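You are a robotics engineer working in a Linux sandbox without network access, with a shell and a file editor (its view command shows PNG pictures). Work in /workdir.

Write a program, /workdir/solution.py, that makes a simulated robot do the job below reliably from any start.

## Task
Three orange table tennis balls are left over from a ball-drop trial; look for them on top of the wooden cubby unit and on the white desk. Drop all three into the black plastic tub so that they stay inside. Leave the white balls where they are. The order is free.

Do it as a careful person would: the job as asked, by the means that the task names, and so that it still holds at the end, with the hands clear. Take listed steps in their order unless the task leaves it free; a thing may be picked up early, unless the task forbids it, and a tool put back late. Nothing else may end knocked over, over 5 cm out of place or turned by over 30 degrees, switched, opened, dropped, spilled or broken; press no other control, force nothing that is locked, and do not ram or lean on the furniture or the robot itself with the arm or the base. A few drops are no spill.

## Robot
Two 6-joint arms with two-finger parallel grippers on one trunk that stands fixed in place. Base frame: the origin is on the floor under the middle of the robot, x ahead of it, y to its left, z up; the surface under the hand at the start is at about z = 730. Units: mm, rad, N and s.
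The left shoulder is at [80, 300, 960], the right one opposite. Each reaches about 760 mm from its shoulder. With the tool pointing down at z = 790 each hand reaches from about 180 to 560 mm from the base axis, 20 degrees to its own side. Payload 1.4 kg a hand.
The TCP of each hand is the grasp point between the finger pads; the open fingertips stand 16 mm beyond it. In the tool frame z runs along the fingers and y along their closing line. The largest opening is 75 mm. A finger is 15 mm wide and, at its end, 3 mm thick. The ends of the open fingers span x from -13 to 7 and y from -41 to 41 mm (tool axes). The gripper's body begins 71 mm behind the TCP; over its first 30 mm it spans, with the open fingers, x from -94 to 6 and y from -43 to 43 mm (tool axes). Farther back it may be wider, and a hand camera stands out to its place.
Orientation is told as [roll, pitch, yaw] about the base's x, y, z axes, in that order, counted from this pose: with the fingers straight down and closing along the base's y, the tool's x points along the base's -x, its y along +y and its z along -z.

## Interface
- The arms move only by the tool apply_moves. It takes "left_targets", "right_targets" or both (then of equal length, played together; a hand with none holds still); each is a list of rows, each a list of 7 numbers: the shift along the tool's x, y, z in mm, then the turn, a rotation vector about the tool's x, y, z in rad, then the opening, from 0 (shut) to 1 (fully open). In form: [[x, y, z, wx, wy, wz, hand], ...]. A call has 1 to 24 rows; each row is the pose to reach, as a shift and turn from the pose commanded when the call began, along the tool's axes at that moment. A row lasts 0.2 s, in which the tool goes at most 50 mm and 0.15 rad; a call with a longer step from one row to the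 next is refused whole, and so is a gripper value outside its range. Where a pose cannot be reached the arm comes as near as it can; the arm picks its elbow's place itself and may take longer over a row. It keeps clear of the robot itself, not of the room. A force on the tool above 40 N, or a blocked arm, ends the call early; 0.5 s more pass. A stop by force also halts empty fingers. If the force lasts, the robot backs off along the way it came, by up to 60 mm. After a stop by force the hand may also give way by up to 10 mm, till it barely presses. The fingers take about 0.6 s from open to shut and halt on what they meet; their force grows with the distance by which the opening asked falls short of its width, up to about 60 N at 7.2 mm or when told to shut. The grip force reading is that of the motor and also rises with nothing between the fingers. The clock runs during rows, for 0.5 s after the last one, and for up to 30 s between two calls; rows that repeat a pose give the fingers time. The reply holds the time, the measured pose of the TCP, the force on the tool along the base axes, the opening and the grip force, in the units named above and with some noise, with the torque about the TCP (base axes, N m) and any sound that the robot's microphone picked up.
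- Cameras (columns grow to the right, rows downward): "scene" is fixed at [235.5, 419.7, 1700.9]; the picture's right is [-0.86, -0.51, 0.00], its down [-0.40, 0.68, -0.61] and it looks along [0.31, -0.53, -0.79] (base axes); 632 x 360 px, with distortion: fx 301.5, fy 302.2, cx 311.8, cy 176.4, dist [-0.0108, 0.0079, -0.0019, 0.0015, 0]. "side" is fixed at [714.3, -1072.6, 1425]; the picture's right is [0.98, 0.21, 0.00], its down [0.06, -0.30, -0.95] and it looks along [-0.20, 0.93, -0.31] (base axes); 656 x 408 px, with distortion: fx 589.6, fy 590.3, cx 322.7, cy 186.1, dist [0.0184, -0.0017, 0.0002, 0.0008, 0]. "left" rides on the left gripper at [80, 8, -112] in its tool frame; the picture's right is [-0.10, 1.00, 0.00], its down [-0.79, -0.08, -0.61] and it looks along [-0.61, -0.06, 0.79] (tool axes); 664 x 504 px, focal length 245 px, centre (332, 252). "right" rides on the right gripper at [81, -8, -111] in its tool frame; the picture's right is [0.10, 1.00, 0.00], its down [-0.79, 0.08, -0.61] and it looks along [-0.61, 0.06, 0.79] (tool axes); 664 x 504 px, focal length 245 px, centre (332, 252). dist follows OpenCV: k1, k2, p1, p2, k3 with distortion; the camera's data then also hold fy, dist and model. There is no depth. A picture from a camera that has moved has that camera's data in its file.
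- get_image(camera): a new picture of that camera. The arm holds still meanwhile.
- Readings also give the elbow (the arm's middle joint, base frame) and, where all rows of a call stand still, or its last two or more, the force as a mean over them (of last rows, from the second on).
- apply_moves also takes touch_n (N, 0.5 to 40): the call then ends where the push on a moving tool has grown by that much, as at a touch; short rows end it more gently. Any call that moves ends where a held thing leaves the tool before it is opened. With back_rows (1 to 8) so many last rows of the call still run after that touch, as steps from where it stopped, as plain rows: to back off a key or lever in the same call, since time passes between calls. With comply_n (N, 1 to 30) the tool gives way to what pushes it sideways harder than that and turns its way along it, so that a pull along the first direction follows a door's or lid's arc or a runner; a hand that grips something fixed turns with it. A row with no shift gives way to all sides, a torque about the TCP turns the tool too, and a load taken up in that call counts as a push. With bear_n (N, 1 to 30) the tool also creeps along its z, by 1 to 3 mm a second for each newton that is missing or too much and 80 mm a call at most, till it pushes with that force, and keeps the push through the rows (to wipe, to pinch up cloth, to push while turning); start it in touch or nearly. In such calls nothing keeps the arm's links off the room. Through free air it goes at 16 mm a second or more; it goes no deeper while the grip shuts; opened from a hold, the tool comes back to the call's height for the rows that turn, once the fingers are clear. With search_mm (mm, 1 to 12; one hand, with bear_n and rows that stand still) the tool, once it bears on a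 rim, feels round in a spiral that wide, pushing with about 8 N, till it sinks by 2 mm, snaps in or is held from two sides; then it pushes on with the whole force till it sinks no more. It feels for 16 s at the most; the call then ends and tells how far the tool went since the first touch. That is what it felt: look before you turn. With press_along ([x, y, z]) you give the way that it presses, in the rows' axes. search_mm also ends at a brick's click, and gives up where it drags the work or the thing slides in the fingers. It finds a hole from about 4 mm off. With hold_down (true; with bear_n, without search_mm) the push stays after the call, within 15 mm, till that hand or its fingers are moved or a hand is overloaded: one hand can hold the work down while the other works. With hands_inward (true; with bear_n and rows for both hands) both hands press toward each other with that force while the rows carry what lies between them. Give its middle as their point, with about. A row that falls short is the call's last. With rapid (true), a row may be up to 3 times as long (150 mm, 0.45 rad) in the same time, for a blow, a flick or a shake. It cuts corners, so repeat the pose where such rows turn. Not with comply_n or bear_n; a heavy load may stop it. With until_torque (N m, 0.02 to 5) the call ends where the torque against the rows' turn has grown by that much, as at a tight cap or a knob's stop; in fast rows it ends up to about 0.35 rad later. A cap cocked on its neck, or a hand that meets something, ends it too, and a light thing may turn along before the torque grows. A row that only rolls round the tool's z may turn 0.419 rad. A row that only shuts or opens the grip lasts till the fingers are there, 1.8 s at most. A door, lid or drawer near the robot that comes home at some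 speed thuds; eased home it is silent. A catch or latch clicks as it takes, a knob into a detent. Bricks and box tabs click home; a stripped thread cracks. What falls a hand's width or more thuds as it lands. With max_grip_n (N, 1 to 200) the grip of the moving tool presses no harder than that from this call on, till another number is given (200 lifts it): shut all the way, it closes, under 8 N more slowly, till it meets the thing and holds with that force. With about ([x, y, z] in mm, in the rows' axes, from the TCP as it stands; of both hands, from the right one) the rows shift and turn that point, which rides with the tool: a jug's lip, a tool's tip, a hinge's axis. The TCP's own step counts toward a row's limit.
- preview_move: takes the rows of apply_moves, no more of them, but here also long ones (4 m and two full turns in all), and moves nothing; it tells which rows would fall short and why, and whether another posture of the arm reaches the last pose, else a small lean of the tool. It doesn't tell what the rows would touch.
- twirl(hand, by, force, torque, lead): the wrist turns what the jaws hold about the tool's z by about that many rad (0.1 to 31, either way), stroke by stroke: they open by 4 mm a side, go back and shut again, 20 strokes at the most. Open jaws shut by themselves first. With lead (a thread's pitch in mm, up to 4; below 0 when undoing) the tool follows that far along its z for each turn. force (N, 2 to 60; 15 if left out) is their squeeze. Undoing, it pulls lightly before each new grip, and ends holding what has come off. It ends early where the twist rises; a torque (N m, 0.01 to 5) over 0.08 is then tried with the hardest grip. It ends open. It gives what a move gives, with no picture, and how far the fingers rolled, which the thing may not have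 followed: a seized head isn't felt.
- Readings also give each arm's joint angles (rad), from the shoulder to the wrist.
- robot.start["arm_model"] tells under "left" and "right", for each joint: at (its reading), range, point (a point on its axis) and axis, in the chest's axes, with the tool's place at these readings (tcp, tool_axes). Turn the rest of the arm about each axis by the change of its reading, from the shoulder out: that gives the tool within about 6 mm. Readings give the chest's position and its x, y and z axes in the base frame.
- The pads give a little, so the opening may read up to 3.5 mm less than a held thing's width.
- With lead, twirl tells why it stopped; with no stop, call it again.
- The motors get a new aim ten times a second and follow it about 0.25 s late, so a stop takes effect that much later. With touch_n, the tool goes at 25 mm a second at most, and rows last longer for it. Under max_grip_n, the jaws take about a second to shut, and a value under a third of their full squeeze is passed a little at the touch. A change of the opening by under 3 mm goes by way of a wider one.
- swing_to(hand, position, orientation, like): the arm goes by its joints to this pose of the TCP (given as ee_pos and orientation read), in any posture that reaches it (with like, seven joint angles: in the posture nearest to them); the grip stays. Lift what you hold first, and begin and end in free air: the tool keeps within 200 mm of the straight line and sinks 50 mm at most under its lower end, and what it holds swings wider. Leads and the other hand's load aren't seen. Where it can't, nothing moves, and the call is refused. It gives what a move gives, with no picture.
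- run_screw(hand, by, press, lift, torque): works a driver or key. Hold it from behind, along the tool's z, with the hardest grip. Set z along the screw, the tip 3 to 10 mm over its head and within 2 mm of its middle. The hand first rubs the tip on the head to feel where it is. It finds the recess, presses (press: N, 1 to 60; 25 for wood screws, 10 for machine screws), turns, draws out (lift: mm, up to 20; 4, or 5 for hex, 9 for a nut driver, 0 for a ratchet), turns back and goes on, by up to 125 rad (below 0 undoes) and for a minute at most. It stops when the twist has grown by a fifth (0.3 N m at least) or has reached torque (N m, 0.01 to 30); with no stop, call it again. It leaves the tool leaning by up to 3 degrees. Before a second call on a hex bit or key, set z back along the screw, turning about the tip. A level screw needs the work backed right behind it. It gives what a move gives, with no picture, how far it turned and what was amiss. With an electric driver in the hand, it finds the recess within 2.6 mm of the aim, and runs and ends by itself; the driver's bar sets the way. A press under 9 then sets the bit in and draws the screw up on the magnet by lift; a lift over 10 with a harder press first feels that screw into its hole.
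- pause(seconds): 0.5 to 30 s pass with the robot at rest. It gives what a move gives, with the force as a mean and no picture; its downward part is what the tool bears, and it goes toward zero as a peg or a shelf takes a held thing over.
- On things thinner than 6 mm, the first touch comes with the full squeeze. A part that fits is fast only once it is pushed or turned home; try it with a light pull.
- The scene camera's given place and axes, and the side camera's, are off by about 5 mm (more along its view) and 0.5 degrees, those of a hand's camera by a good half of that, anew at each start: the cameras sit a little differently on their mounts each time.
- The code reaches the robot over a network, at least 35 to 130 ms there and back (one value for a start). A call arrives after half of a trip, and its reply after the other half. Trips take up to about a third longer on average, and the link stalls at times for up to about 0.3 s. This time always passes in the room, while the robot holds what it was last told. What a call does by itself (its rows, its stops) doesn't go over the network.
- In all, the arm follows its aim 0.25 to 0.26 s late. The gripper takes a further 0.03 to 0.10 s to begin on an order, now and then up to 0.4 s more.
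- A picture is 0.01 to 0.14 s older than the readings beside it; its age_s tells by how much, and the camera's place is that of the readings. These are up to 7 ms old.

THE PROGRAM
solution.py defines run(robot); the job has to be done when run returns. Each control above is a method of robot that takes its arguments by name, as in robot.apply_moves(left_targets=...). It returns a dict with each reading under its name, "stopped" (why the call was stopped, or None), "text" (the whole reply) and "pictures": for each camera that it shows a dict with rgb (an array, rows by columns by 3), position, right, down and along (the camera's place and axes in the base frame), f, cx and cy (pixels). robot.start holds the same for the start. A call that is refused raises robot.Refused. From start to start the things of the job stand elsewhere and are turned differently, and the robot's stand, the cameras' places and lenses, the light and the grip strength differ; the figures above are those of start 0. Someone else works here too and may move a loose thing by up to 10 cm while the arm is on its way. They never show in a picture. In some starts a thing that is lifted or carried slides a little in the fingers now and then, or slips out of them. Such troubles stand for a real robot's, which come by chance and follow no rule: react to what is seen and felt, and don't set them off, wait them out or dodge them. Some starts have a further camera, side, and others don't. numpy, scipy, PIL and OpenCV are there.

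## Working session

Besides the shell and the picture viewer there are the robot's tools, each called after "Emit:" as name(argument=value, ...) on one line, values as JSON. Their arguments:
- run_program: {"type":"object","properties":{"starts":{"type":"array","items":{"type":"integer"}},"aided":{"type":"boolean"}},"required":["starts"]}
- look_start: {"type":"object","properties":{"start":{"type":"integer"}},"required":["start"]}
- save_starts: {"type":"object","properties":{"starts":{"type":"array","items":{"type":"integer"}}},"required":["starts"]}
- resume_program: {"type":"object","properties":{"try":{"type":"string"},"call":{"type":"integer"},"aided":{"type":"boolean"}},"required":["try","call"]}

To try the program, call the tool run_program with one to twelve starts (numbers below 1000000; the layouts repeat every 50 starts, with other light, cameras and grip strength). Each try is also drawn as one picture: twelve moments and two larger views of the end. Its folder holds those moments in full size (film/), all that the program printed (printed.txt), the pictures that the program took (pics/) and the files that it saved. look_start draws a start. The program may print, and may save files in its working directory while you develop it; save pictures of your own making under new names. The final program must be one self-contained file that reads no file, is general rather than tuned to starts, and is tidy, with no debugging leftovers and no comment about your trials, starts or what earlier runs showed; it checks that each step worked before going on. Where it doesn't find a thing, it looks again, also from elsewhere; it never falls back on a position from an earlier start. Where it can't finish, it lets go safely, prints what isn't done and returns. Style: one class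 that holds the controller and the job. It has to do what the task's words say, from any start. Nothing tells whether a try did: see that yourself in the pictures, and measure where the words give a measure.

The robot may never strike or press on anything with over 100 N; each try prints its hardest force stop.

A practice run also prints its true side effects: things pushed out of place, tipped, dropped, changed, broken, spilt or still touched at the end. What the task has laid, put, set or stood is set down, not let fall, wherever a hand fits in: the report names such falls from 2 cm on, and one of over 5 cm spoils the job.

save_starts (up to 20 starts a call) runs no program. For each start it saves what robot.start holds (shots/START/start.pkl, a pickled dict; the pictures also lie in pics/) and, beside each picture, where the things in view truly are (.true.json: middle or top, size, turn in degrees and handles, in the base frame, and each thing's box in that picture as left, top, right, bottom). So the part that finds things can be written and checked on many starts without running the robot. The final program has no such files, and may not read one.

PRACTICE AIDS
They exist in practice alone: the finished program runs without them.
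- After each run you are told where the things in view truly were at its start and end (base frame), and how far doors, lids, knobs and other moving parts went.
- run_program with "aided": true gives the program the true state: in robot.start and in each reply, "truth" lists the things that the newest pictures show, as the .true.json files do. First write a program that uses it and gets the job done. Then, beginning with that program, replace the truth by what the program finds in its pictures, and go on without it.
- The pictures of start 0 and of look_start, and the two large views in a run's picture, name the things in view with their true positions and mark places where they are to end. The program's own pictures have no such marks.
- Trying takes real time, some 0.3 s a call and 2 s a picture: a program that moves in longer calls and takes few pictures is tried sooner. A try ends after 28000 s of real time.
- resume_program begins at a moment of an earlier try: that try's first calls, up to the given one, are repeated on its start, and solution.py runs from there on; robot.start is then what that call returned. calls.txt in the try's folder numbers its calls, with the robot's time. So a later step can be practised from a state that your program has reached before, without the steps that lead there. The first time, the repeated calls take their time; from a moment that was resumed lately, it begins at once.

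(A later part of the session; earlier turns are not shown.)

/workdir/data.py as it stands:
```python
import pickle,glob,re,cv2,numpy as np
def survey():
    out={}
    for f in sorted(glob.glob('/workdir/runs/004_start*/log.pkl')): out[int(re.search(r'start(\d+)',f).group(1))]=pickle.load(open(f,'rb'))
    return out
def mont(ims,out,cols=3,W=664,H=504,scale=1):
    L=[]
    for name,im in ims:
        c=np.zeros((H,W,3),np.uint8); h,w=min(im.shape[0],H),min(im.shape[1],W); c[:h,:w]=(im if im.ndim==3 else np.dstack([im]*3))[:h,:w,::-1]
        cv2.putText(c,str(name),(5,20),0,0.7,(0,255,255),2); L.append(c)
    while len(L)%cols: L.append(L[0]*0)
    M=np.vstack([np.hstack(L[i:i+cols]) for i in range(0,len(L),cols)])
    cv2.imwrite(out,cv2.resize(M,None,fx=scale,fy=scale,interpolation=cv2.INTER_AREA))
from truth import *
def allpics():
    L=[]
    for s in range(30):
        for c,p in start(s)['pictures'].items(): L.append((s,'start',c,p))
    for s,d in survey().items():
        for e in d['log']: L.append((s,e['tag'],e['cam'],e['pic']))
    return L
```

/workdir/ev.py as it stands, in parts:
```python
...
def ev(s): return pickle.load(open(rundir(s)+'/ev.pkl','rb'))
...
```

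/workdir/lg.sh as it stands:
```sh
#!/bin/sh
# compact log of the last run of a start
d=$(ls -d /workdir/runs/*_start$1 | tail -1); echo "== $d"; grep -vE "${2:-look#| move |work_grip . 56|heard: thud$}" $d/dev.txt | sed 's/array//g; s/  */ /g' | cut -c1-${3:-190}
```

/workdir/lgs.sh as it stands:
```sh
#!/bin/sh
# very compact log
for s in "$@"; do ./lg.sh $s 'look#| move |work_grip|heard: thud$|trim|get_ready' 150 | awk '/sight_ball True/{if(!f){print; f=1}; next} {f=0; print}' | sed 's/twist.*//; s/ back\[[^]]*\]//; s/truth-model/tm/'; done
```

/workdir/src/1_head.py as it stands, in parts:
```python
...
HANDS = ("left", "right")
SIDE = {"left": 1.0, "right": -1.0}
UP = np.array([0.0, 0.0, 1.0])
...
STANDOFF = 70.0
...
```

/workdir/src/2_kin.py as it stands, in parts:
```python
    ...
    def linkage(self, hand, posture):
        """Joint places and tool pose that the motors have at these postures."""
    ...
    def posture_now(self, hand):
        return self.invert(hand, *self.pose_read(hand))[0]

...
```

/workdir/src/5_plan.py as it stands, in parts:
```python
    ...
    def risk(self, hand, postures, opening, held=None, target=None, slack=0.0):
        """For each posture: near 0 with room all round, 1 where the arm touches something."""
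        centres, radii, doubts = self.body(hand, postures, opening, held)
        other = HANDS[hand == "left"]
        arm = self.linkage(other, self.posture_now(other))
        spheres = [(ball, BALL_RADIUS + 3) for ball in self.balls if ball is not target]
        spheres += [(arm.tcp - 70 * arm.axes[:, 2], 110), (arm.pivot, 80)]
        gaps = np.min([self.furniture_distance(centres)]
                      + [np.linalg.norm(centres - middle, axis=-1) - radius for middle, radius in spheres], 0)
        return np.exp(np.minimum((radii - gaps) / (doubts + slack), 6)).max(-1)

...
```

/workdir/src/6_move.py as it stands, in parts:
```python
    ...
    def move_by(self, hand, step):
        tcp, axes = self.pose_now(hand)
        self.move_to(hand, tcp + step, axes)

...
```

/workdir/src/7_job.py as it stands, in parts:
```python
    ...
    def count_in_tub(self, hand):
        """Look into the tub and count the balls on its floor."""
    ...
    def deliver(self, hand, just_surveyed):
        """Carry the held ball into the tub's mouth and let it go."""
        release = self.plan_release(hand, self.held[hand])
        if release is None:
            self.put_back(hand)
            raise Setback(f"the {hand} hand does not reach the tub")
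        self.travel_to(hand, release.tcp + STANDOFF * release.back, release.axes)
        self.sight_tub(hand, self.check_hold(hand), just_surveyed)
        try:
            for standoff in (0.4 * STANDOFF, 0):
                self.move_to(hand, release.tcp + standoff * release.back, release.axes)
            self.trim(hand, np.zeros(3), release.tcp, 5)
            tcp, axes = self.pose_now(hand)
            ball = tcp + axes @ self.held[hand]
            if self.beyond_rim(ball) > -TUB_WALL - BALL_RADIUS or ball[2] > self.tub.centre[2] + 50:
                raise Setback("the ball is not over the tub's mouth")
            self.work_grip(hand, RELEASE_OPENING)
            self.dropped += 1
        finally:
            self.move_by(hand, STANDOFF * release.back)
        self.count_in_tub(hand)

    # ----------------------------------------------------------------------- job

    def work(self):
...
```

Emit:
run_program(starts=[14,15,16,17,18,19,20,21], aided=true)

```text
start 14: the program ran to its end; ended at 208 s after 96 calls; force stops 0; side effects: none; picture: runs/015_start14/film.png
truly, at the start (base frame, mm): table tennis ball middle [607.0, 81.0, 1046.0], turned 53.0 degrees; plastic tub middle [638.0, -33.0, 956.0], turned -90.0 degrees; table tennis ball middle [588.0, 243.0, 1046.0], turned 162.0 degrees; table tennis ball middle [468.0, -180.0, 750.0], turned 32.0 degrees; mug middle [350.0, -280.0, 777.0], turned -50.0 degrees; washer middle [398.0, 322.0, 746.0], turned 141.0 degrees; nut middle [398.0, 329.0, 742.0], turned -39.0 degrees; nut middle [383.0, 320.0, 738.0], turned 100.0 degrees; bolt middle [379.0, 342.0, 742.0], turned -175.0 degrees; washer middle [370.0, 330.0, 740.0], turned 161.0 degrees; nut middle [388.0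, 355.0, 743.0], turned -45.0 degrees; washer middle [369.0, 363.0, 746.0], turned -58.0 degrees; nut middle [419.0, 353.0, 738.0], turned 80.0 degrees; steel dish middle [385.0, 350.0, 740.0], turned -90.0 degrees; wing nut middle [373.0, 362.0, 741.0], turned -140.0 degrees; nut middle [394.0, 367.0, 738.0], turned 175.0 degrees
truly, at the end (base frame, mm): table tennis ball middle [650.0, -66.0, 912.0], turned -103.0 degrees; plastic tub middle [638.0, -33.0, 956.0], turned -90.0 degrees; table tennis ball middle [610.0, -36.0, 912.0], turned 133.0 degrees; table tennis ball middle [690.0, -65.0, 912.0], turned -56.0 degrees; dusting brush middle [595.0, 85.0, 846.0], turned -90.0 degrees; ball tube cap middle [580.0, -190.0, 868.0], turned -90.0 degrees
truly, parts that move: glue gun power button slides from 0 (shut) to 2 (open) mm: -0 at the start, -0 to -0 on the way, -0 at the end; glue gun trigger slides from 0 (shut) to 7 (open) mm: -0 at the start, -0 to -0 on the way, -0 at the end
All 3 orange balls are dropped into the tub; 3 are seen lying in it.

start 15: the program ran to its end; ended at 276 s after 114 calls; force stops 0; side effects: none; picture: runs/015_start15/film.png
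truly, at the start (base frame, mm): table tennis ball middle [652.0, 53.0, 1046.0], turned -42.0 degrees; plastic tub middle [638.0, -83.0, 956.0], turned -90.0 degrees; table tennis ball middle [577.0, 81.0, 1046.0], turned 36.0 degrees; table tennis ball middle [373.0, -136.0, 750.0], turned -24.0 degrees; mug middle [350.0, -330.0, 777.0], turned -50.0 degrees; washer middle [398.0, 272.0, 746.0], turned 141.0 degrees; washer middle [369.0, 313.0, 746.0], turned -58.0 degrees; nut middle [388.0, 305.0, 743.0], turned -45.0 degrees; bolt middle [379.0, 292.0, 742.0], turned -175.0 degrees; nut middle [398.0, 279.0, 742.0], turned -39.0 degrees; wing nut middle [373.0, 312.0, 741.0], turned -140.0 degrees; washer middle [370.0, 280.0, 740.0], turned 161.0 degrees; nut middle [394.0, 317.0, 738.0], turned 175.0 degrees; nut middle [419.0, 303.0, 738.0], turned 80.0 degrees; nut middle [383.0, 270.0, 738.0], turned 100.0 degrees; steel dish middle [385.0, 300.0, 740.0], turned -90.0 degrees
truly, at the end (base frame, mm): table tennis ball middle [591.0, -65.0, 912.0], turned -72.0 degrees; plastic tub middle [638.0, -83.0, 956.0], turned -90.0 degrees; table tennis ball middle [705.0, -49.0, 912.0], turned 39.0 degrees; table tennis ball middle [665.0, -50.0, 912.0], turned -14.0 degrees; ball tube cap middle [580.0, -240.0, 868.0], turned -90.0 degrees
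truly, parts that move: glue gun trigger slides from 0 (shut) to 7 (open) mm: -0 at the start, -0 to -0 on the way, -0 at the end; glue gun power button slides from 0 (shut) to 2 (open) mm: -0 at the start, -0 to -0 on the way, -0 at the end
All 3 orange balls are dropped into the tub; 3 are seen lying in it.

start 16: the program ran to its end; ended at 207 s after 91 calls; force stops 0; side effects: none; picture: runs/015_start16/film.png
truly, at the start (base frame, mm): table tennis ball middle [569.0, 144.0, 1046.0], turned -85.0 degrees; plastic tub middle [588.0, -83.0, 956.0], turned -90.0 degrees; table tennis ball middle [573.0, 223.0, 1046.0], turned 176.0 degrees; table tennis ball middle [291.0, -32.0, 750.0], turned -72.0 degrees; washer middle [319.0, 313.0, 746.0], turned -58.0 degrees; bolt middle [329.0, 292.0, 742.0], turned -175.0 degrees; wing nut middle [323.0, 312.0, 741.0], turned -140.0 degrees; nut middle [338.0, 305.0, 743.0], turned -45.0 degrees; washer middle [320.0, 280.0, 740.0], turned 161.0 degrees; ball tube cap middle [530.0, -240.0, 868.0], turned -90.0 degrees; washer middle [348.0, 272.0, 746.0], turned 141.0 degrees; nut middle [348.0, 279.0, 742.0], turned -39.0 degrees; washer middle [290.0, 299.0, 735.0], turned -8.0 degrees; nut middle [344.0, 317.0, 738.0], turned 175.0 degrees; nut middle [333.0, 270.0, 738.0], turned 100.0 degrees; steel dish middle [335.0, 300.0, 740.0], turned -90.0 degrees
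truly, at the end (base frame, mm): table tennis ball middle [651.0, -67.0, 912.0], turned 38.0 degrees; plastic tub middle [588.0, -83.0, 956.0], turned -90.0 degrees; table tennis ball middle [603.0, -78.0, 912.0], turned -34.0 degrees; table tennis ball middle [521.0, -77.0, 912.0], turned 38.0 degrees; ball tube cap middle [530.0, -240.0, 868.0], turned -90.0 degrees
truly, parts that move: glue gun trigger slides from 0 (shut) to 7 (open) mm: -0 at the start, -0 to -0 on the way, -0 at the end; glue gun power button slides from 0 (shut) to 2 (open) mm: -0 at the start, -0 to -0 on the way, -0 at the end
All 3 orange balls are dropped into the tub; 3 are seen lying in it.

start 17: the program ran to its end; ended at 184 s after 86 calls; force stops 0; side effects: none; picture: runs/015_start17/film.png
truly, at the start (base frame, mm): table tennis ball middle [603.0, -4.0, 1046.0], turned -85.0 degrees; plastic tub middle [638.0, -133.0, 956.0], turned -90.0 degrees; table tennis ball middle [697.0, 66.0, 1046.0], turned -149.0 degrees; table tennis ball middle [432.0, -140.0, 750.0], turned -72.0 degrees; mug middle [350.0, -380.0, 777.0], turned -50.0 degrees; washer middle [369.0, 263.0, 746.0], turned -58.0 degrees; nut middle [385.0, 296.0, 738.0], turned -122.0 degrees; nut middle [388.0, 255.0, 743.0], turned -45.0 degrees; nut middle [394.0, 267.0, 738.0], turned 175.0 degrees; wing nut middle [373.0, 262.0, 741.0], turned -140.0 degrees; bolt middle [379.0, 242.0, 742.0], turned -175.0 degrees; nut middle [419.0, 253.0, 738.0], turned 80.0 degrees; steel dish middle [385.0, 250.0, 740.0], turned -90.0 degrees; washer middle [398.0, 222.0, 746.0], turned 141.0 degrees; nut middle [398.0, 229.0, 742.0], turned -39.0 degrees; washer middle [370.0, 230.0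, 740.0], turned 161.0 degrees
truly, at the end (base frame, mm): table tennis ball middle [704.0, -119.0, 912.0], turned 33.0 degrees; plastic tub middle [638.0, -133.0, 956.0], turned -90.0 degrees; table tennis ball middle [599.0, -164.0, 912.0], turned 51.0 degrees; table tennis ball middle [699.0, -167.0, 912.0], turned -134.0 degrees; ball tube cap middle [580.0, -290.0, 868.0], turned -90.0 degrees
truly, parts that move: glue gun trigger slides from 0 (shut) to 7 (open) mm: -0 at the start, -0 to -0 on the way, -0 at the end; glue gun power button slides from 0 (shut) to 2 (open) mm: -0 at the start, -0 to -0 on the way, -0 at the end
All 3 orange balls are dropped into the tub; 3 are seen lying in it.

start 18: the program ran to its end; ended at 235 s after 100 calls; force stops 0; side effects: none; picture: runs/015_start18/film.png
truly, at the start (base frame, mm): table tennis ball middle [561.0, 51.0, 1046.0], turned 16.0 degrees; plastic tub middle [588.0, -83.0, 956.0], turned -90.0 degrees; table tennis ball middle [650.0, 83.0, 1046.0], turned -23.0 degrees; table tennis ball middle [272.0, -112.0, 750.0], turned 17.0 degrees; washer middle [319.0, 313.0, 746.0], turned -58.0 degrees; bolt middle [329.0, 292.0, 742.0], turned -175.0 degrees; wing nut middle [323.0, 312.0, 741.0], turned -140.0 degrees; nut middle [338.0, 305.0, 743.0], turned -45.0 degrees; washer middle [320.0, 280.0, 740.0], turned 161.0 degrees; ball tube cap middle [530.0, -240.0, 868.0], turned -90.0 degrees; washer middle [348.0, 272.0, 746.0], turned 141.0 degrees; nut middle [348.0, 279.0, 742.0], turned -39.0 degrees; washer middle [290.0, 299.0, 735.0], turned -8.0 degrees; nut middle [344.0, 317.0, 738.0], turned 175.0 degrees; nut middle [333.0, 270.0, 738.0], turned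 100.0 degrees; steel dish middle [335.0, 300.0, 740.0], turned -90.0 degrees
truly, at the end (base frame, mm): plastic tub middle [588.0, -83.0, 956.0], turned -90.0 degrees; ball tube cap middle [530.0, -240.0, 868.0], turned -90.0 degrees; dusting brush middle [545.0, 35.0, 846.0], turned -90.0 degrees
truly, parts that move: glue gun trigger slides from 0 (shut) to 7 (open) mm: -0 at the start, -0 to -0 on the way, -0 at the end; glue gun power button slides from 0 (shut) to 2 (open) mm: -0 at the start, -0 to -0 on the way, -0 at the end
All 3 orange balls are dropped into the tub; 2 are seen lying in it.

start 19: the program ran to its end; ended at 230 s after 93 calls; force stops 0; side effects: none; picture: runs/015_start19/film.png
truly, at the start (base frame, mm): table tennis ball middle [652.0, -32.0, 1046.0], turned -44.0 degrees; plastic tub middle [588.0, -133.0, 956.0], turned -90.0 degrees; table tennis ball middle [550.0, 5.0, 1046.0], turned -58.0 degrees; table tennis ball middle [334.0, -215.0, 750.0], turned -49.0 degrees; ball tube cap middle [530.0, -290.0, 868.0], turned -90.0 degrees; washer middle [319.0, 263.0, 746.0], turned -58.0 degrees; wing nut middle [323.0, 262.0, 741.0], turned -140.0 degrees; nut middle [335.0, 296.0, 738.0], turned -122.0 degrees; nut middle [338.0, 255.0, 743.0], turned -45.0 degrees; bolt middle [329.0, 242.0, 742.0], turned -175.0 degrees; nut middle [344.0, 267.0, 738.0], turned 175.0 degrees; washer middle [290.0, 249.0, 735.0], turned -8.0 degrees; steel dish middle [335.0, 250.0, 740.0], turned -90.0 degrees; washer middle [320.0, 230.0, 740.0], turned 161.0 degrees; ball tube middle [530.0, -290.0, 797.0], turned -90.0 degrees; washer middle [348.0, 222.0, 746.0], turned 141.0 degrees
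truly, at the end (base frame, mm): table tennis ball middle [656.0, -101.0, 912.0], turned -72.0 degrees; plastic tub middle [588.0, -133.0, 956.0], turned -90.0 degrees; table tennis ball middle [600.0, -145.0, 912.0], turned -165.0 degrees; table tennis ball middle [635.0, -164.0, 912.0], turned -19.0 degrees; ball tube cap middle [530.0, -290.0, 868.0], turned -90.0 degrees; dusting brush middle [545.0, -15.0, 846.0], turned -90.0 degrees
truly, parts that move: glue gun trigger slides from 0 (shut) to 7 (open) mm: -0 at the start, -0 to -0 on the way, -0 at the end; glue gun power button slides from 0 (shut) to 2 (open) mm: -0 at the start, -0 to -0 on the way, -0 at the end
All 3 orange balls are dropped into the tub; 3 are seen lying in it.

start 20: the program ran to its end; ended at 203 s after 105 calls; force stops 0; side effects: none; picture: runs/015_start20/film.png
truly, at the start (base frame, mm): table tennis ball middle [657.0, 38.0, 1046.0], turned -6.0 degrees; plastic tub middle [611.0, -97.0, 956.0], turned 92.0 degrees; table tennis ball middle [609.0, 195.0, 1046.0], turned -96.0 degrees; table tennis ball middle [406.0, -195.0, 750.0], turned -20.0 degrees; mug middle [350.0, -330.0, 777.0], turned -50.0 degrees; washer middle [398.0, 272.0, 746.0], turned 141.0 degrees; washer middle [369.0, 313.0, 746.0], turned -58.0 degrees; nut middle [388.0, 305.0, 743.0], turned -45.0 degrees; bolt middle [379.0, 292.0, 742.0], turned -175.0 degrees; nut middle [398.0, 279.0, 742.0], turned -39.0 degrees; wing nut middle [373.0, 312.0, 741.0], turned -140.0 degrees; washer middle [370.0, 280.0, 740.0], turned 161.0 degrees; nut middle [419.0, 303.0, 738.0], turned 80.0 degrees; nut middle [394.0, 317.0, 738.0], turned 175.0 degrees; nut middle [383.0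, 270.0, 738.0], turned 100.0 degrees; steel dish middle [385.0, 300.0, 740.0], turned -90.0 degrees
truly, at the end (base frame, mm): plastic tub middle [611.0, -97.0, 956.0], turned 92.0 degrees; table tennis ball middle [669.0, -113.0, 912.0], turned -5.0 degrees; ball tube cap middle [580.0, -240.0, 868.0], turned -90.0 degrees
truly, parts that move: glue gun power button slides from 0 (shut) to 2 (open) mm: -0 at the start, -0 to -0 on the way, -0 at the end; glue gun trigger slides from 0 (shut) to 7 (open) mm: -0 at the start, -0 to -0 on the way, -0 at the end
All 3 orange balls are dropped into the tub; 2 are seen lying in it.

start 21: the program ran to its end; ended at 187 s after 92 calls; force stops 0; side effects: none; picture: runs/015_start21/film.png
truly, at the start (base frame, mm): table tennis ball middle [578.0, 66.0, 1046.0], turned -35.0 degrees; plastic tub middle [588.0, -33.0, 956.0], turned -90.0 degrees; table tennis ball middle [652.0, 117.0, 1046.0], turned 150.0 degrees; table tennis ball middle [434.0, -83.0, 750.0], turned -106.0 degrees; washer middle [348.0, 322.0, 746.0], turned 141.0 degrees; washer middle [320.0, 330.0, 740.0], turned 161.0 degrees; nut middle [333.0, 320.0, 738.0], turned 100.0 degrees; bolt middle [329.0, 342.0, 742.0], turned -175.0 degrees; nut middle [348.0, 329.0, 742.0], turned -39.0 degrees; washer middle [319.0, 363.0, 746.0], turned -58.0 degrees; nut middle [338.0, 355.0, 743.0], turned -45.0 degrees; sponge middle [470.0, -305.0, 746.0]; mug middle [300.0, -280.0, 777.0], turned -50.0 degrees; wing nut middle [323.0, 362.0, 741.0], turned -140.0 degrees; washer middle [290.0, 349.0, 735.0], turned -8.0 degrees; steel dish middle [335.0, 350.0, 740.0], turned -90.0 degrees
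truly, at the end (base frame, mm): table tennis ball middle [523.0, 1.0, 912.0], turned 174.0 degrees; plastic tub middle [588.0, -33.0, 956.0], turned -90.0 degrees; table tennis ball middle [642.0, -64.0, 912.0], turned 132.0 degrees; table tennis ball middle [644.0, 0.0, 912.0], turned -94.0 degrees; ball tube cap middle [530.0, -190.0, 868.0], turned -90.0 degrees; dusting brush middle [545.0, 85.0, 846.0], turned -90.0 degrees
truly, parts that move: glue gun trigger slides from 0 (shut) to 7 (open) mm: -0 at the start, -0 to -0 on the way, -0 at the end; glue gun power button slides from 0 (shut) to 2 (open) mm: -0 at the start, -0 to -0 on the way, -0 at the end
All 3 orange balls are dropped into the tub; 3 are seen lying in it.
```

```bash
cd /workdir && ./lgs.sh 14 16 17 19 21 | grep -E "==|SETBACK|False|count_in|heard|short" | cut -c1-110;  ./lgs.sh 15 18 20; ./lg.sh 18 zzz | grep -B1 count_in;  ./lg.sh 20 zzz | grep -B4 count_in | grep look
```

```text
== /workdir/runs/015_start14
 78.8 count_in_tub = 1
 143.3 count_in_tub = 2
 206.4 count_in_tub = 3
== /workdir/runs/015_start16
 71.1 count_in_tub = 1
 141.2 count_in_tub = 2
 204.8 count_in_tub = 3
== /workdir/runs/015_start17
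 71.4 count_in_tub = 1
 133.8 count_in_tub = 2
 182.0 count_in_tub = 3
== /workdir/runs/015_start19
 101.2 count_in_tub = 1
 158.1 count_in_tub = 2
 228.2 count_in_tub = 3
== /workdir/runs/015_start21
 74.7 count_in_tub = 1
 137.4 count_in_tub = 2
 184.9 count_in_tub = 3
== /workdir/runs/015_start15
 10.6 survey balls [([ 575., 91., 1046.]), ([ 651., 62., 1046.]), ([ 375., -127., 749.])] tub [ 637.2 -74. 1021. ] -0 0.46 
 10.6 best_grasp right [ 575.5 90.9 1046. ] q[37 48 9 65 0 1] off[-2. 0. 4.] cost0.17
 28.3 sight_ball True shift[ 2.1 5.1 -12.9] intool[18.7 -0.6 61.5] tm[ 1.5 -9.9 -0. ]
 43.1 check_hold held [0. 0.3 2.8]
 48.0 check_hold held [0.6 0.1 3.1]
 48.0 sight_tub shift[ 0.7 6.6 -10.2]
 68.4 count_in_tub = 1
 68.4 best_grasp left [ 375.3 -127.3 748.9] q[-54 17 -11 11 -1 4] off[-2. 0. 4.] cost0.16
 82.4 sight_ball True shift[-5.6 -2.7 1. ] intool[-0.2 5.3 74. ] tm[-2.3 -8.7 1.1]
 90.3 sight_ball False shift[-9.2 -0.4 1.5] intool[-6.8 -0.2 5.1] tm[-5.3 -3.3 1.1]
 99.0 sight_ball True shift[-3.1 -9.2 2.7] intool[17.2 0.8 73.9] tm[-5.3 -3.3 1.1]
 116.5 check_hold held [-3.8 0.2 1.4]
 129.8 check_hold held [-3.9 0.4 -0.1]
 129.8 sight_tub shift[ -4.2 -11.6 4.8]
 163.4 count_in_tub = 2
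 163.4 best_grasp left [ 651.1 62.4 1046.1] q[-22 44 15 57 -6 -3] off[-2. 0. 4.] cost0.17
 172.1 sight_ball False shift[-2.6 -8.5 4.1] intool[ 8.7 -4.3 83.9] tm[-12.9 4.6 -0.1]
 176.0 sight_ball True shift[-0.8 -7.4 15.4] intool[36.3 -0.1 70.1] tm[-12.9 4.6 -0.1]
 192.8 check_hold held [-3.6 -0.1 4.3]
 205.1 check_hold held [-3.2 -0.3 3.2]
 205.1 sight_tub shift[-6.7 -8.9 8.4]
 274.2 count_in_tub = 3
== /workdir/runs/015_start18
 10.2 survey balls [([ 563., 50., 1047.]), ([ 653., 81., 1049.]), ([ 271., -117., 756.])] tub [ 591.5 -83.5 1025.5] 1 0.38 
 10.2 best_grasp right [ 270.8 -117.2 756. ] q[ 41 56 -50 -3 -1 -2] off[-3. 0. 0.] cost0.01
 26.9 sight_ball True shift[0.8 1.8 7.2] intool[-2.2 5. 74.8] tm[ 1.2 5.2 -6. ]
 39.4 check_hold held [-4.1 0.6 2.5]
 52.6 check_hold held [-3.1 -0.3 0.3]
 52.6 sight_tub shift[-0.1 5. 5.5]
 80.7 count_in_tub = 1
 80.7 best_grasp right [ 563.5 49.6 1046.8] q[33 57 2 62 -3 1] off[-2. 0. 4.] cost0.20
 90.9 sight_ball True shift[-1.7 1. 9.8] intool[24.7 -3. 71.3] tm[-2.5 1.4 -0.8]
 106.5 check_hold held [-2.2 0.5 4.7]
 116.9 check_hold held [-1.1 -0.4 4.7]
 116.9 sight_tub shift[-4.5 3. 10.8]
 153.2 count_in_tub = 2
 153.2 best_grasp left [ 653.2 81.1 1049.4] q[-21 50 12 61 2 19] off[1. 0. 7.] cost0.51
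 161.7 sight_ball True shift[ 4.6 -0. -14.4] intool[20.9 4.6 66. ] tm[-3.2 1.9 -3.4]
 175.8 check_hold held [ 4.2 -0.1 5.8]
 180.3 check_hold held [3.9 0.1 5.5]
 180.3 sight_tub shift[ 4.3 8.9 -14.3]
 216.1 count_in_tub = 2
 216.1 best_grasp None
 228.9 survey balls [] tub [ 589.9 -88.1 1034.5] 1 0.28 
 228.9 best_grasp None
== /workdir/runs/015_start20
 10.2 survey balls [([ 610., 191., 1049.]), ([ 656., 33., 1050.]), ([ 405., -198., 755.])] tub [ 611.6 -101.1 1025.5] 2 0.47 
 10.2 best_grasp right [ 404.6 -198.1 754.7] q[ 16 59 -51 20 -2 -6] off[-3. 0. 0.] cost0.12
 26.5 sight_ball True shift[-4.8 -3.3 9.9] intool[11.8 4.4 80.8] tm[ 1.4 3.1 -4.7]
 42.7 check_hold held [-1.1 0.2 -0.8]
 52.2 check_hold held [ 1.8 -0.2 -2.4]
 52.2 sight_tub shift[-3. 0.1 6.1]
 70.7 count_in_tub = 1
 70.7 best_grasp left [ 609.6 190.6 1049.4] q[-11 70 -3 64 1 0] off[-2. 0. 4.] cost0.17
 79.9 sight_ball True shift[-0.5 -4.3 -5.2] intool[20.3 7.7 66.7] tm[-0.6 4.4 -3.4]
 99.2 check_hold held [-2.4 -0.7 1.5]
 105.6 check_hold held [-2.4 -0.5 -3.7]
 105.6 sight_tub shift[ 2.1 3.8 -4.1]
 130.8 count_in_tub = 2
 130.8 best_grasp left [ 656.4 33.3 1049.7] q[-25 44 13 63 -4 -5] off[-2. 0. 4.] cost0.17
 139.1 sight_ball True shift[ 1.2 -0.4 -5.7] intool[12.8 7.8 67.9] tm[ 0.6 4.7 -3.7]
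 155.6 check_hold held [-5.3 -0.8 3.1]
 160.0 check_hold held [-4.8 -0.6 2.9]
 160.0 sight_tub shift[ 3.5 3. -5.5]
 185.9 count_in_tub = 2
 185.9 best_grasp None
 197.8 survey balls [] tub [ 606.7 -105.3 1027. ] 2 0.34 
 197.8 best_grasp None
 80.7 move r [ 341. -169. 1230.] q[25 96 51 50 0 0] err[ 0.1 -1. 3.3] [-0.1 -1. -0.2] F[0. 2. 1.] w75.1 
 80.7 count_in_tub = 1
--
 153.2 move r [ 341. -169. 1230.] q[25 96 51 50 0 0] err[-0.4 -1. 4.9] [-0.2 -1.3 0.1] F[4. 1. 6.] w74.8 
 153.2 count_in_tub = 2
--
 216.1 move l [ 341. 169. 1230.] q[-25 96 51 50 0 0] err[-0.1 2.3 4.9] [-0.4 -0.6 0.1] F[ 2. -2. 4.] w74.6 
 216.1 count_in_tub = 2
 look#13 right 3
 look#21 left 3
 look#29 left 3
```

View /workdir/runs/015_start18/film.png

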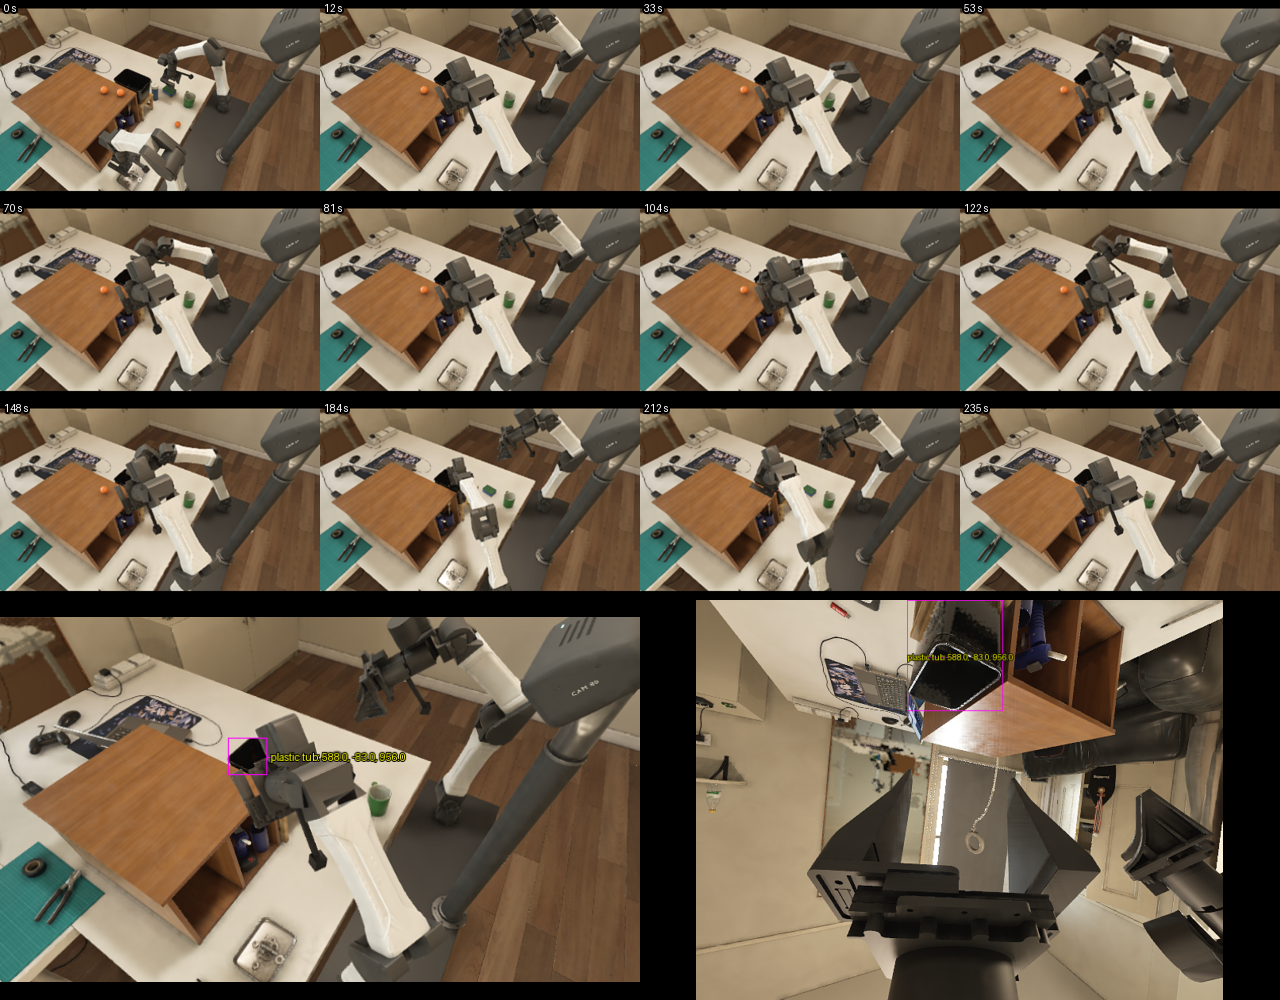

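```bash
cd /workdir && cat ev.py | head -50; ./lg.sh 18 zzz | grep -E "look#|count_in" | tail -12 | tr '\n' ';'; python - <<'EOF'
from ev import *
import numpy as np
L=[]
for run,idx in (('015_start18',[13,21,29]),('015_start20',[13,21,29])):
    D=ev(run)
    for i in idx:
        e=D['ev'][i]; print(run,i,e['cam'],[t['centre'] for t in e['truth'] if t['name']=='table tennis ball'], [(np.round(e['view']['origin']+r*d)) for r,d in e['view']['sightings']])
        L.append((run+'#%d'%i,np.ascontiguousarray(e['pic']['rgb'])))
mont(L,'tmp/a.png',cols=3,scale=0.7)
EOF
```

```text
import pickle,glob,sys,types,numpy as np,cv2
from data import mont
def rundir(s): return sorted(glob.glob(f'/workdir/runs/*_start{s}'))[-1] if not isinstance(s,str) or s.isdigit() else '/workdir/runs/'+s
def ev(s): return pickle.load(open(rundir(s)+'/ev.pkl','rb'))
def restore(S,D,i):
    e=D['ev'][i]; j=S.BallDrop(types.SimpleNamespace(start=D['start'])); j.reading=e['read']; j.__dict__.update(pickle.loads(pickle.dumps(e['state']))); j.clutter=D['clutter']
    v=types.SimpleNamespace(**e['view']); v.rgb=np.ascontiguousarray(e['pic']['rgb']); v.lab=j.colours_of(v.rgb); v.vivid=j.vivid_colours(v); v.robot=j.robot_outline(v)
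    return j,v
if __name__=='__main__':
    from offline import load
    S=load(); L=[]
    for a in sys.argv[1:]:
        s,ii=a.split(':'); D=ev(s)
        for i in map(int,ii.split(',')):
            j,v=restore(S,D,i); im=v.rgb.copy()
            for r,d in v.sightings: cv2.drawMarker(im,tuple(map(int,j.project(v,v.origin+r))),(0,255,0),0,8)
            L.append((f'{s}#{i} {v.camera}',im))
    mont(L,'tmp/a.png',cols=min(3,len(L)),scale=1 if len(L)<5 else .75)
 look#25 left 2; look#26 left 2; look#27 left 0; look#28 left 0; look#29 left 2; 216.1 count_in_tub = 2; look#30 left 0; look#31 right 0; look#32 left 0; look#33 right 0; look#34 scene 0; look#35 side 0;015_start18 13 right [[561.0, 51.0, 1046.0], [650.0, 83.0, 1046.0], [554.0, -84.0, 912.0]] [array([555., -85., 916.]), array([ 563.,   52., 1042.]), array([ 652.,   87., 1040.])]
015_start18 21 right [[535.0, -58.0, 912.0], [650.0, 83.0, 1046.0], [521.0, -116.0, 912.0]] [array([531., -63., 924.]), array([ 521., -117.,  910.]), array([ 647.,   83., 1046.])]
015_start18 29 left [[559.0, -91.0, 912.0], [597.0, -77.0, 912.0], [520.0, -117.0, 912.0]] [array([ 554., -100.,  925.]), array([593., -89., 924.])]
015_start20 13 right [[657.0, 38.0, 1046.0], [609.0, 195.0, 1046.0], [578.0, -100.0, 912.0]] [array([ 578., -106.,  923.]), array([ 660.,   35., 1049.]), array([ 613.,  195., 1048.])]
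015_start20 21 left [[657.0, 38.0, 1046.0], [568.0, -65.0, 912.0], [587.0, -104.0, 912.0], [775.0, -260.0, 754.0]] [array([569., -62., 920.]), array([ 587., -101.,  920.]), array([ 659.,   39., 1053.])]
015_start20 29 left [[545.0, -66.0, 912.0], [636.0, -63.0, 912.0], [669.0, -113.0, 912.0], [775.0, -260.0, 754.0]] [array([638., -62., 919.]), array([ 670., -112.,  919.]), array([632., -28., 630.])]
```

View /workdir/tmp/a.png

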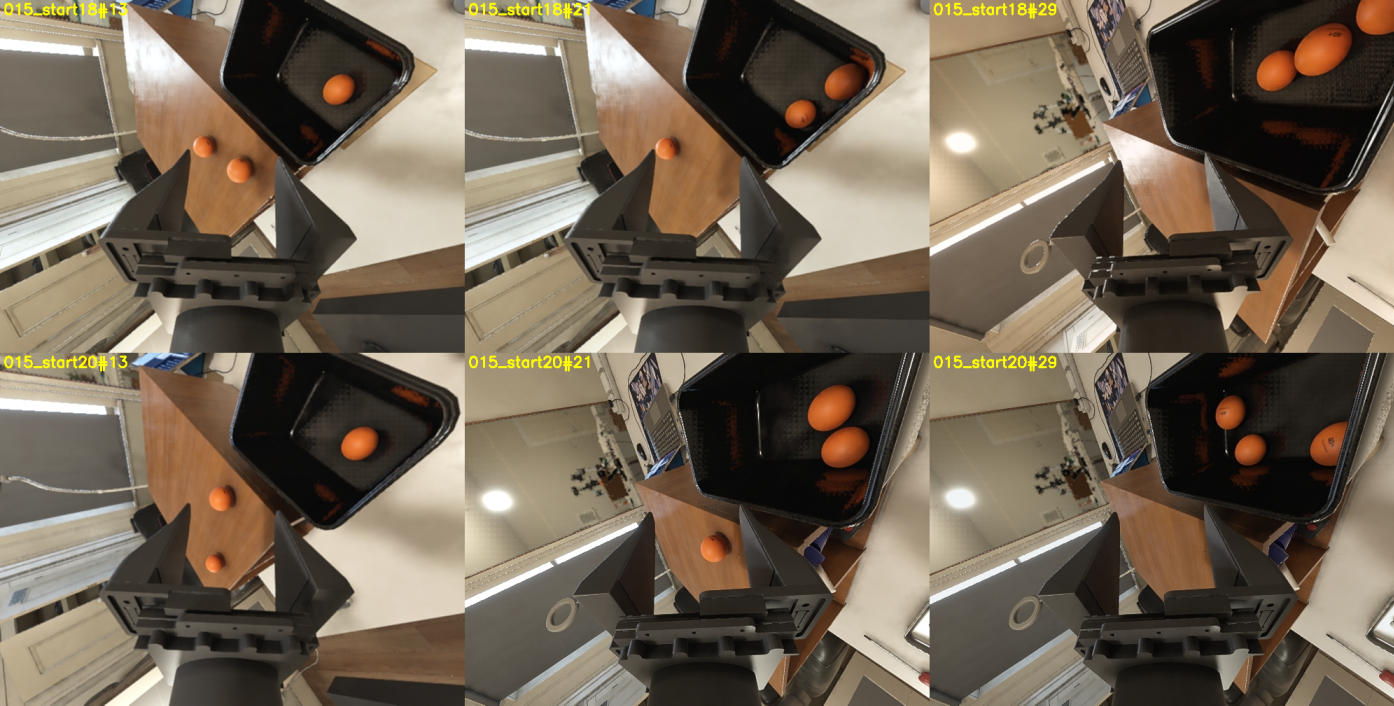

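```bash
cd /workdir && cat > moved.py <<'EOF'
from ev import *
for r in sorted(glob.glob('runs/0*_start*')):
    run=r.split('/')[-1]
    if run<sys.argv[1] or not glob.glob(r+'/ev.pkl'): continue
    D=ev(run); known=[(t['name'],np.array(t['centre'])) for t in D['start'].get('truth',[])]; out=[]
    for i,e in enumerate(D['ev']):
        for t in e['truth'] or []:
            c=np.array(t['centre']); same=[k for n,k in known if n==t['name']]
            d=min([np.linalg.norm(k-c) for k in same] or [999])
            if d>3:
                known.append((t['name'],c))
                if t['name']=='table tennis ball':
                    if abs(c[2]-1046)<1.5 or abs(c[2]-750)<1.5: out.append(f"#{i} ball {c} d{d:.0f}")
                elif same and t['name'] not in('washer','nut','bolt','wing nut') and d<110: out.append(f"#{i} {t['name']} {c} d{d:.0f}")
    print(run,sorted(D['start']['pictures'])[-1],'; '.join(out)[:300])
EOF
python moved.py 012; ./lg.sh 15 zzz | sed -n '/205.1 sight_tub/,$p' | cut -c1-120
```

```text
012_start1 side 
012_start23 side 
012_start28 side #50 plastic tub [783.  73. 956.] d26
012_start3 side 
013_start0 side 
013_start28 side 
013_start4 side 
013_start5 side 
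013_start6 side 
013_start7 side 
014_start10 side 
014_start11 side 
014_start12 side 
014_start13 side 
014_start8 side 
014_start9 side 
015_start14 side 
015_start15 side 
015_start16 side 
015_start17 side 
015_start18 side 
015_start19 side 
015_start20 side 
015_start21 side 
 205.1 sight_tub shift[-6.7 -8.9 8.4]
 210.4 move l [ 598. -56. 1049.] q[-34 35 24 57 -2 -1] err[-0. -0.4 -1.1] [ 0.4 0.1 -0.4] F[ 4. -5. -0.] w38.9 
 219.0 move l [ 607. -62. 1023.] q[-34 34 19 57 -2 -1] err[ 1.3 -1.4 -1. ] [-0.2 -0.2 -0. ] F[ 2. -2. 1.] w38.9 
 219.0 trim [-0. 0.5 -2.1]
 220.4 work_grip l 56.0 -> w56.0 f0.0
 233.1 move l [ 582. -46. 1084.] q[-34 38 30 58 -2 -1] err[ 1.4 -0.2 -2.7] [0.1 0.2 0.2] F[ 3. -2. 0.] w56.0 
 263.3 move l [ 622. -15. 1123.] q[ -29 51 17 60 -14 -101] err[ 0.9 -0.8 -3.9] [-0. 0.4 -0.1] F[ 3. -3. 1.] w74.8 
 look#33 left 3
 274.2 move l [ 341. 169. 1230.] q[-25 96 51 50 0 0] err[-1.1 1.5 2. ] [ 0.1 0.1 -0. ] F[-0. -1. -1.] w74.8 
 274.2 count_in_tub = 3
 275.4 move l [ 341. 169. 1230.] q[-25 96 51 50 0 0] err[-4. 1.5 -0.1] [ 0.2 0.1 -0.1] F[-1. 2. -3.] w74.8 
 276.4 move r [ 341. -169. 1230.] q[25 96 51 50 0 0] err[ 2.9 1.5 -4.8] [-0.4 0.8 0.1] F[-1. -1. -2.] w74.7 
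```

```bash
cd /workdir && python - <<'EOF'
p='src/7_job.py'; s=open(p).read()
s=s.replace('''            self.move_by(hand, STANDOFF * release.back)
        self.count_in_tub(hand)
''','''            self.move_by(hand, STANDOFF * release.back)
        self.count_in_tub(hand)
        if self.counted < self.dropped:
            self.count_in_tub(OTHER[hand])
''')
open(p,'w').write(s)
p='src/1_head.py'; s=open(p).read()
s=s.replace('''SIDE = {''','''OTHER = {"left": "right", "right": "left"}
SIDE = {''')
open(p,'w').write(s)
p='src/5_plan.py'; s=open(p).read()
s=s.replace('''        other = HANDS[hand == "left"]
        arm = self.linkage(other, self.posture_now(other))
''','''        arm = self.linkage(OTHER[hand], self.posture_now(OTHER[hand]))
''')
open(p,'w').write(s)
EOF
./mk.sh dev
```

```text
1351 solution.py
```

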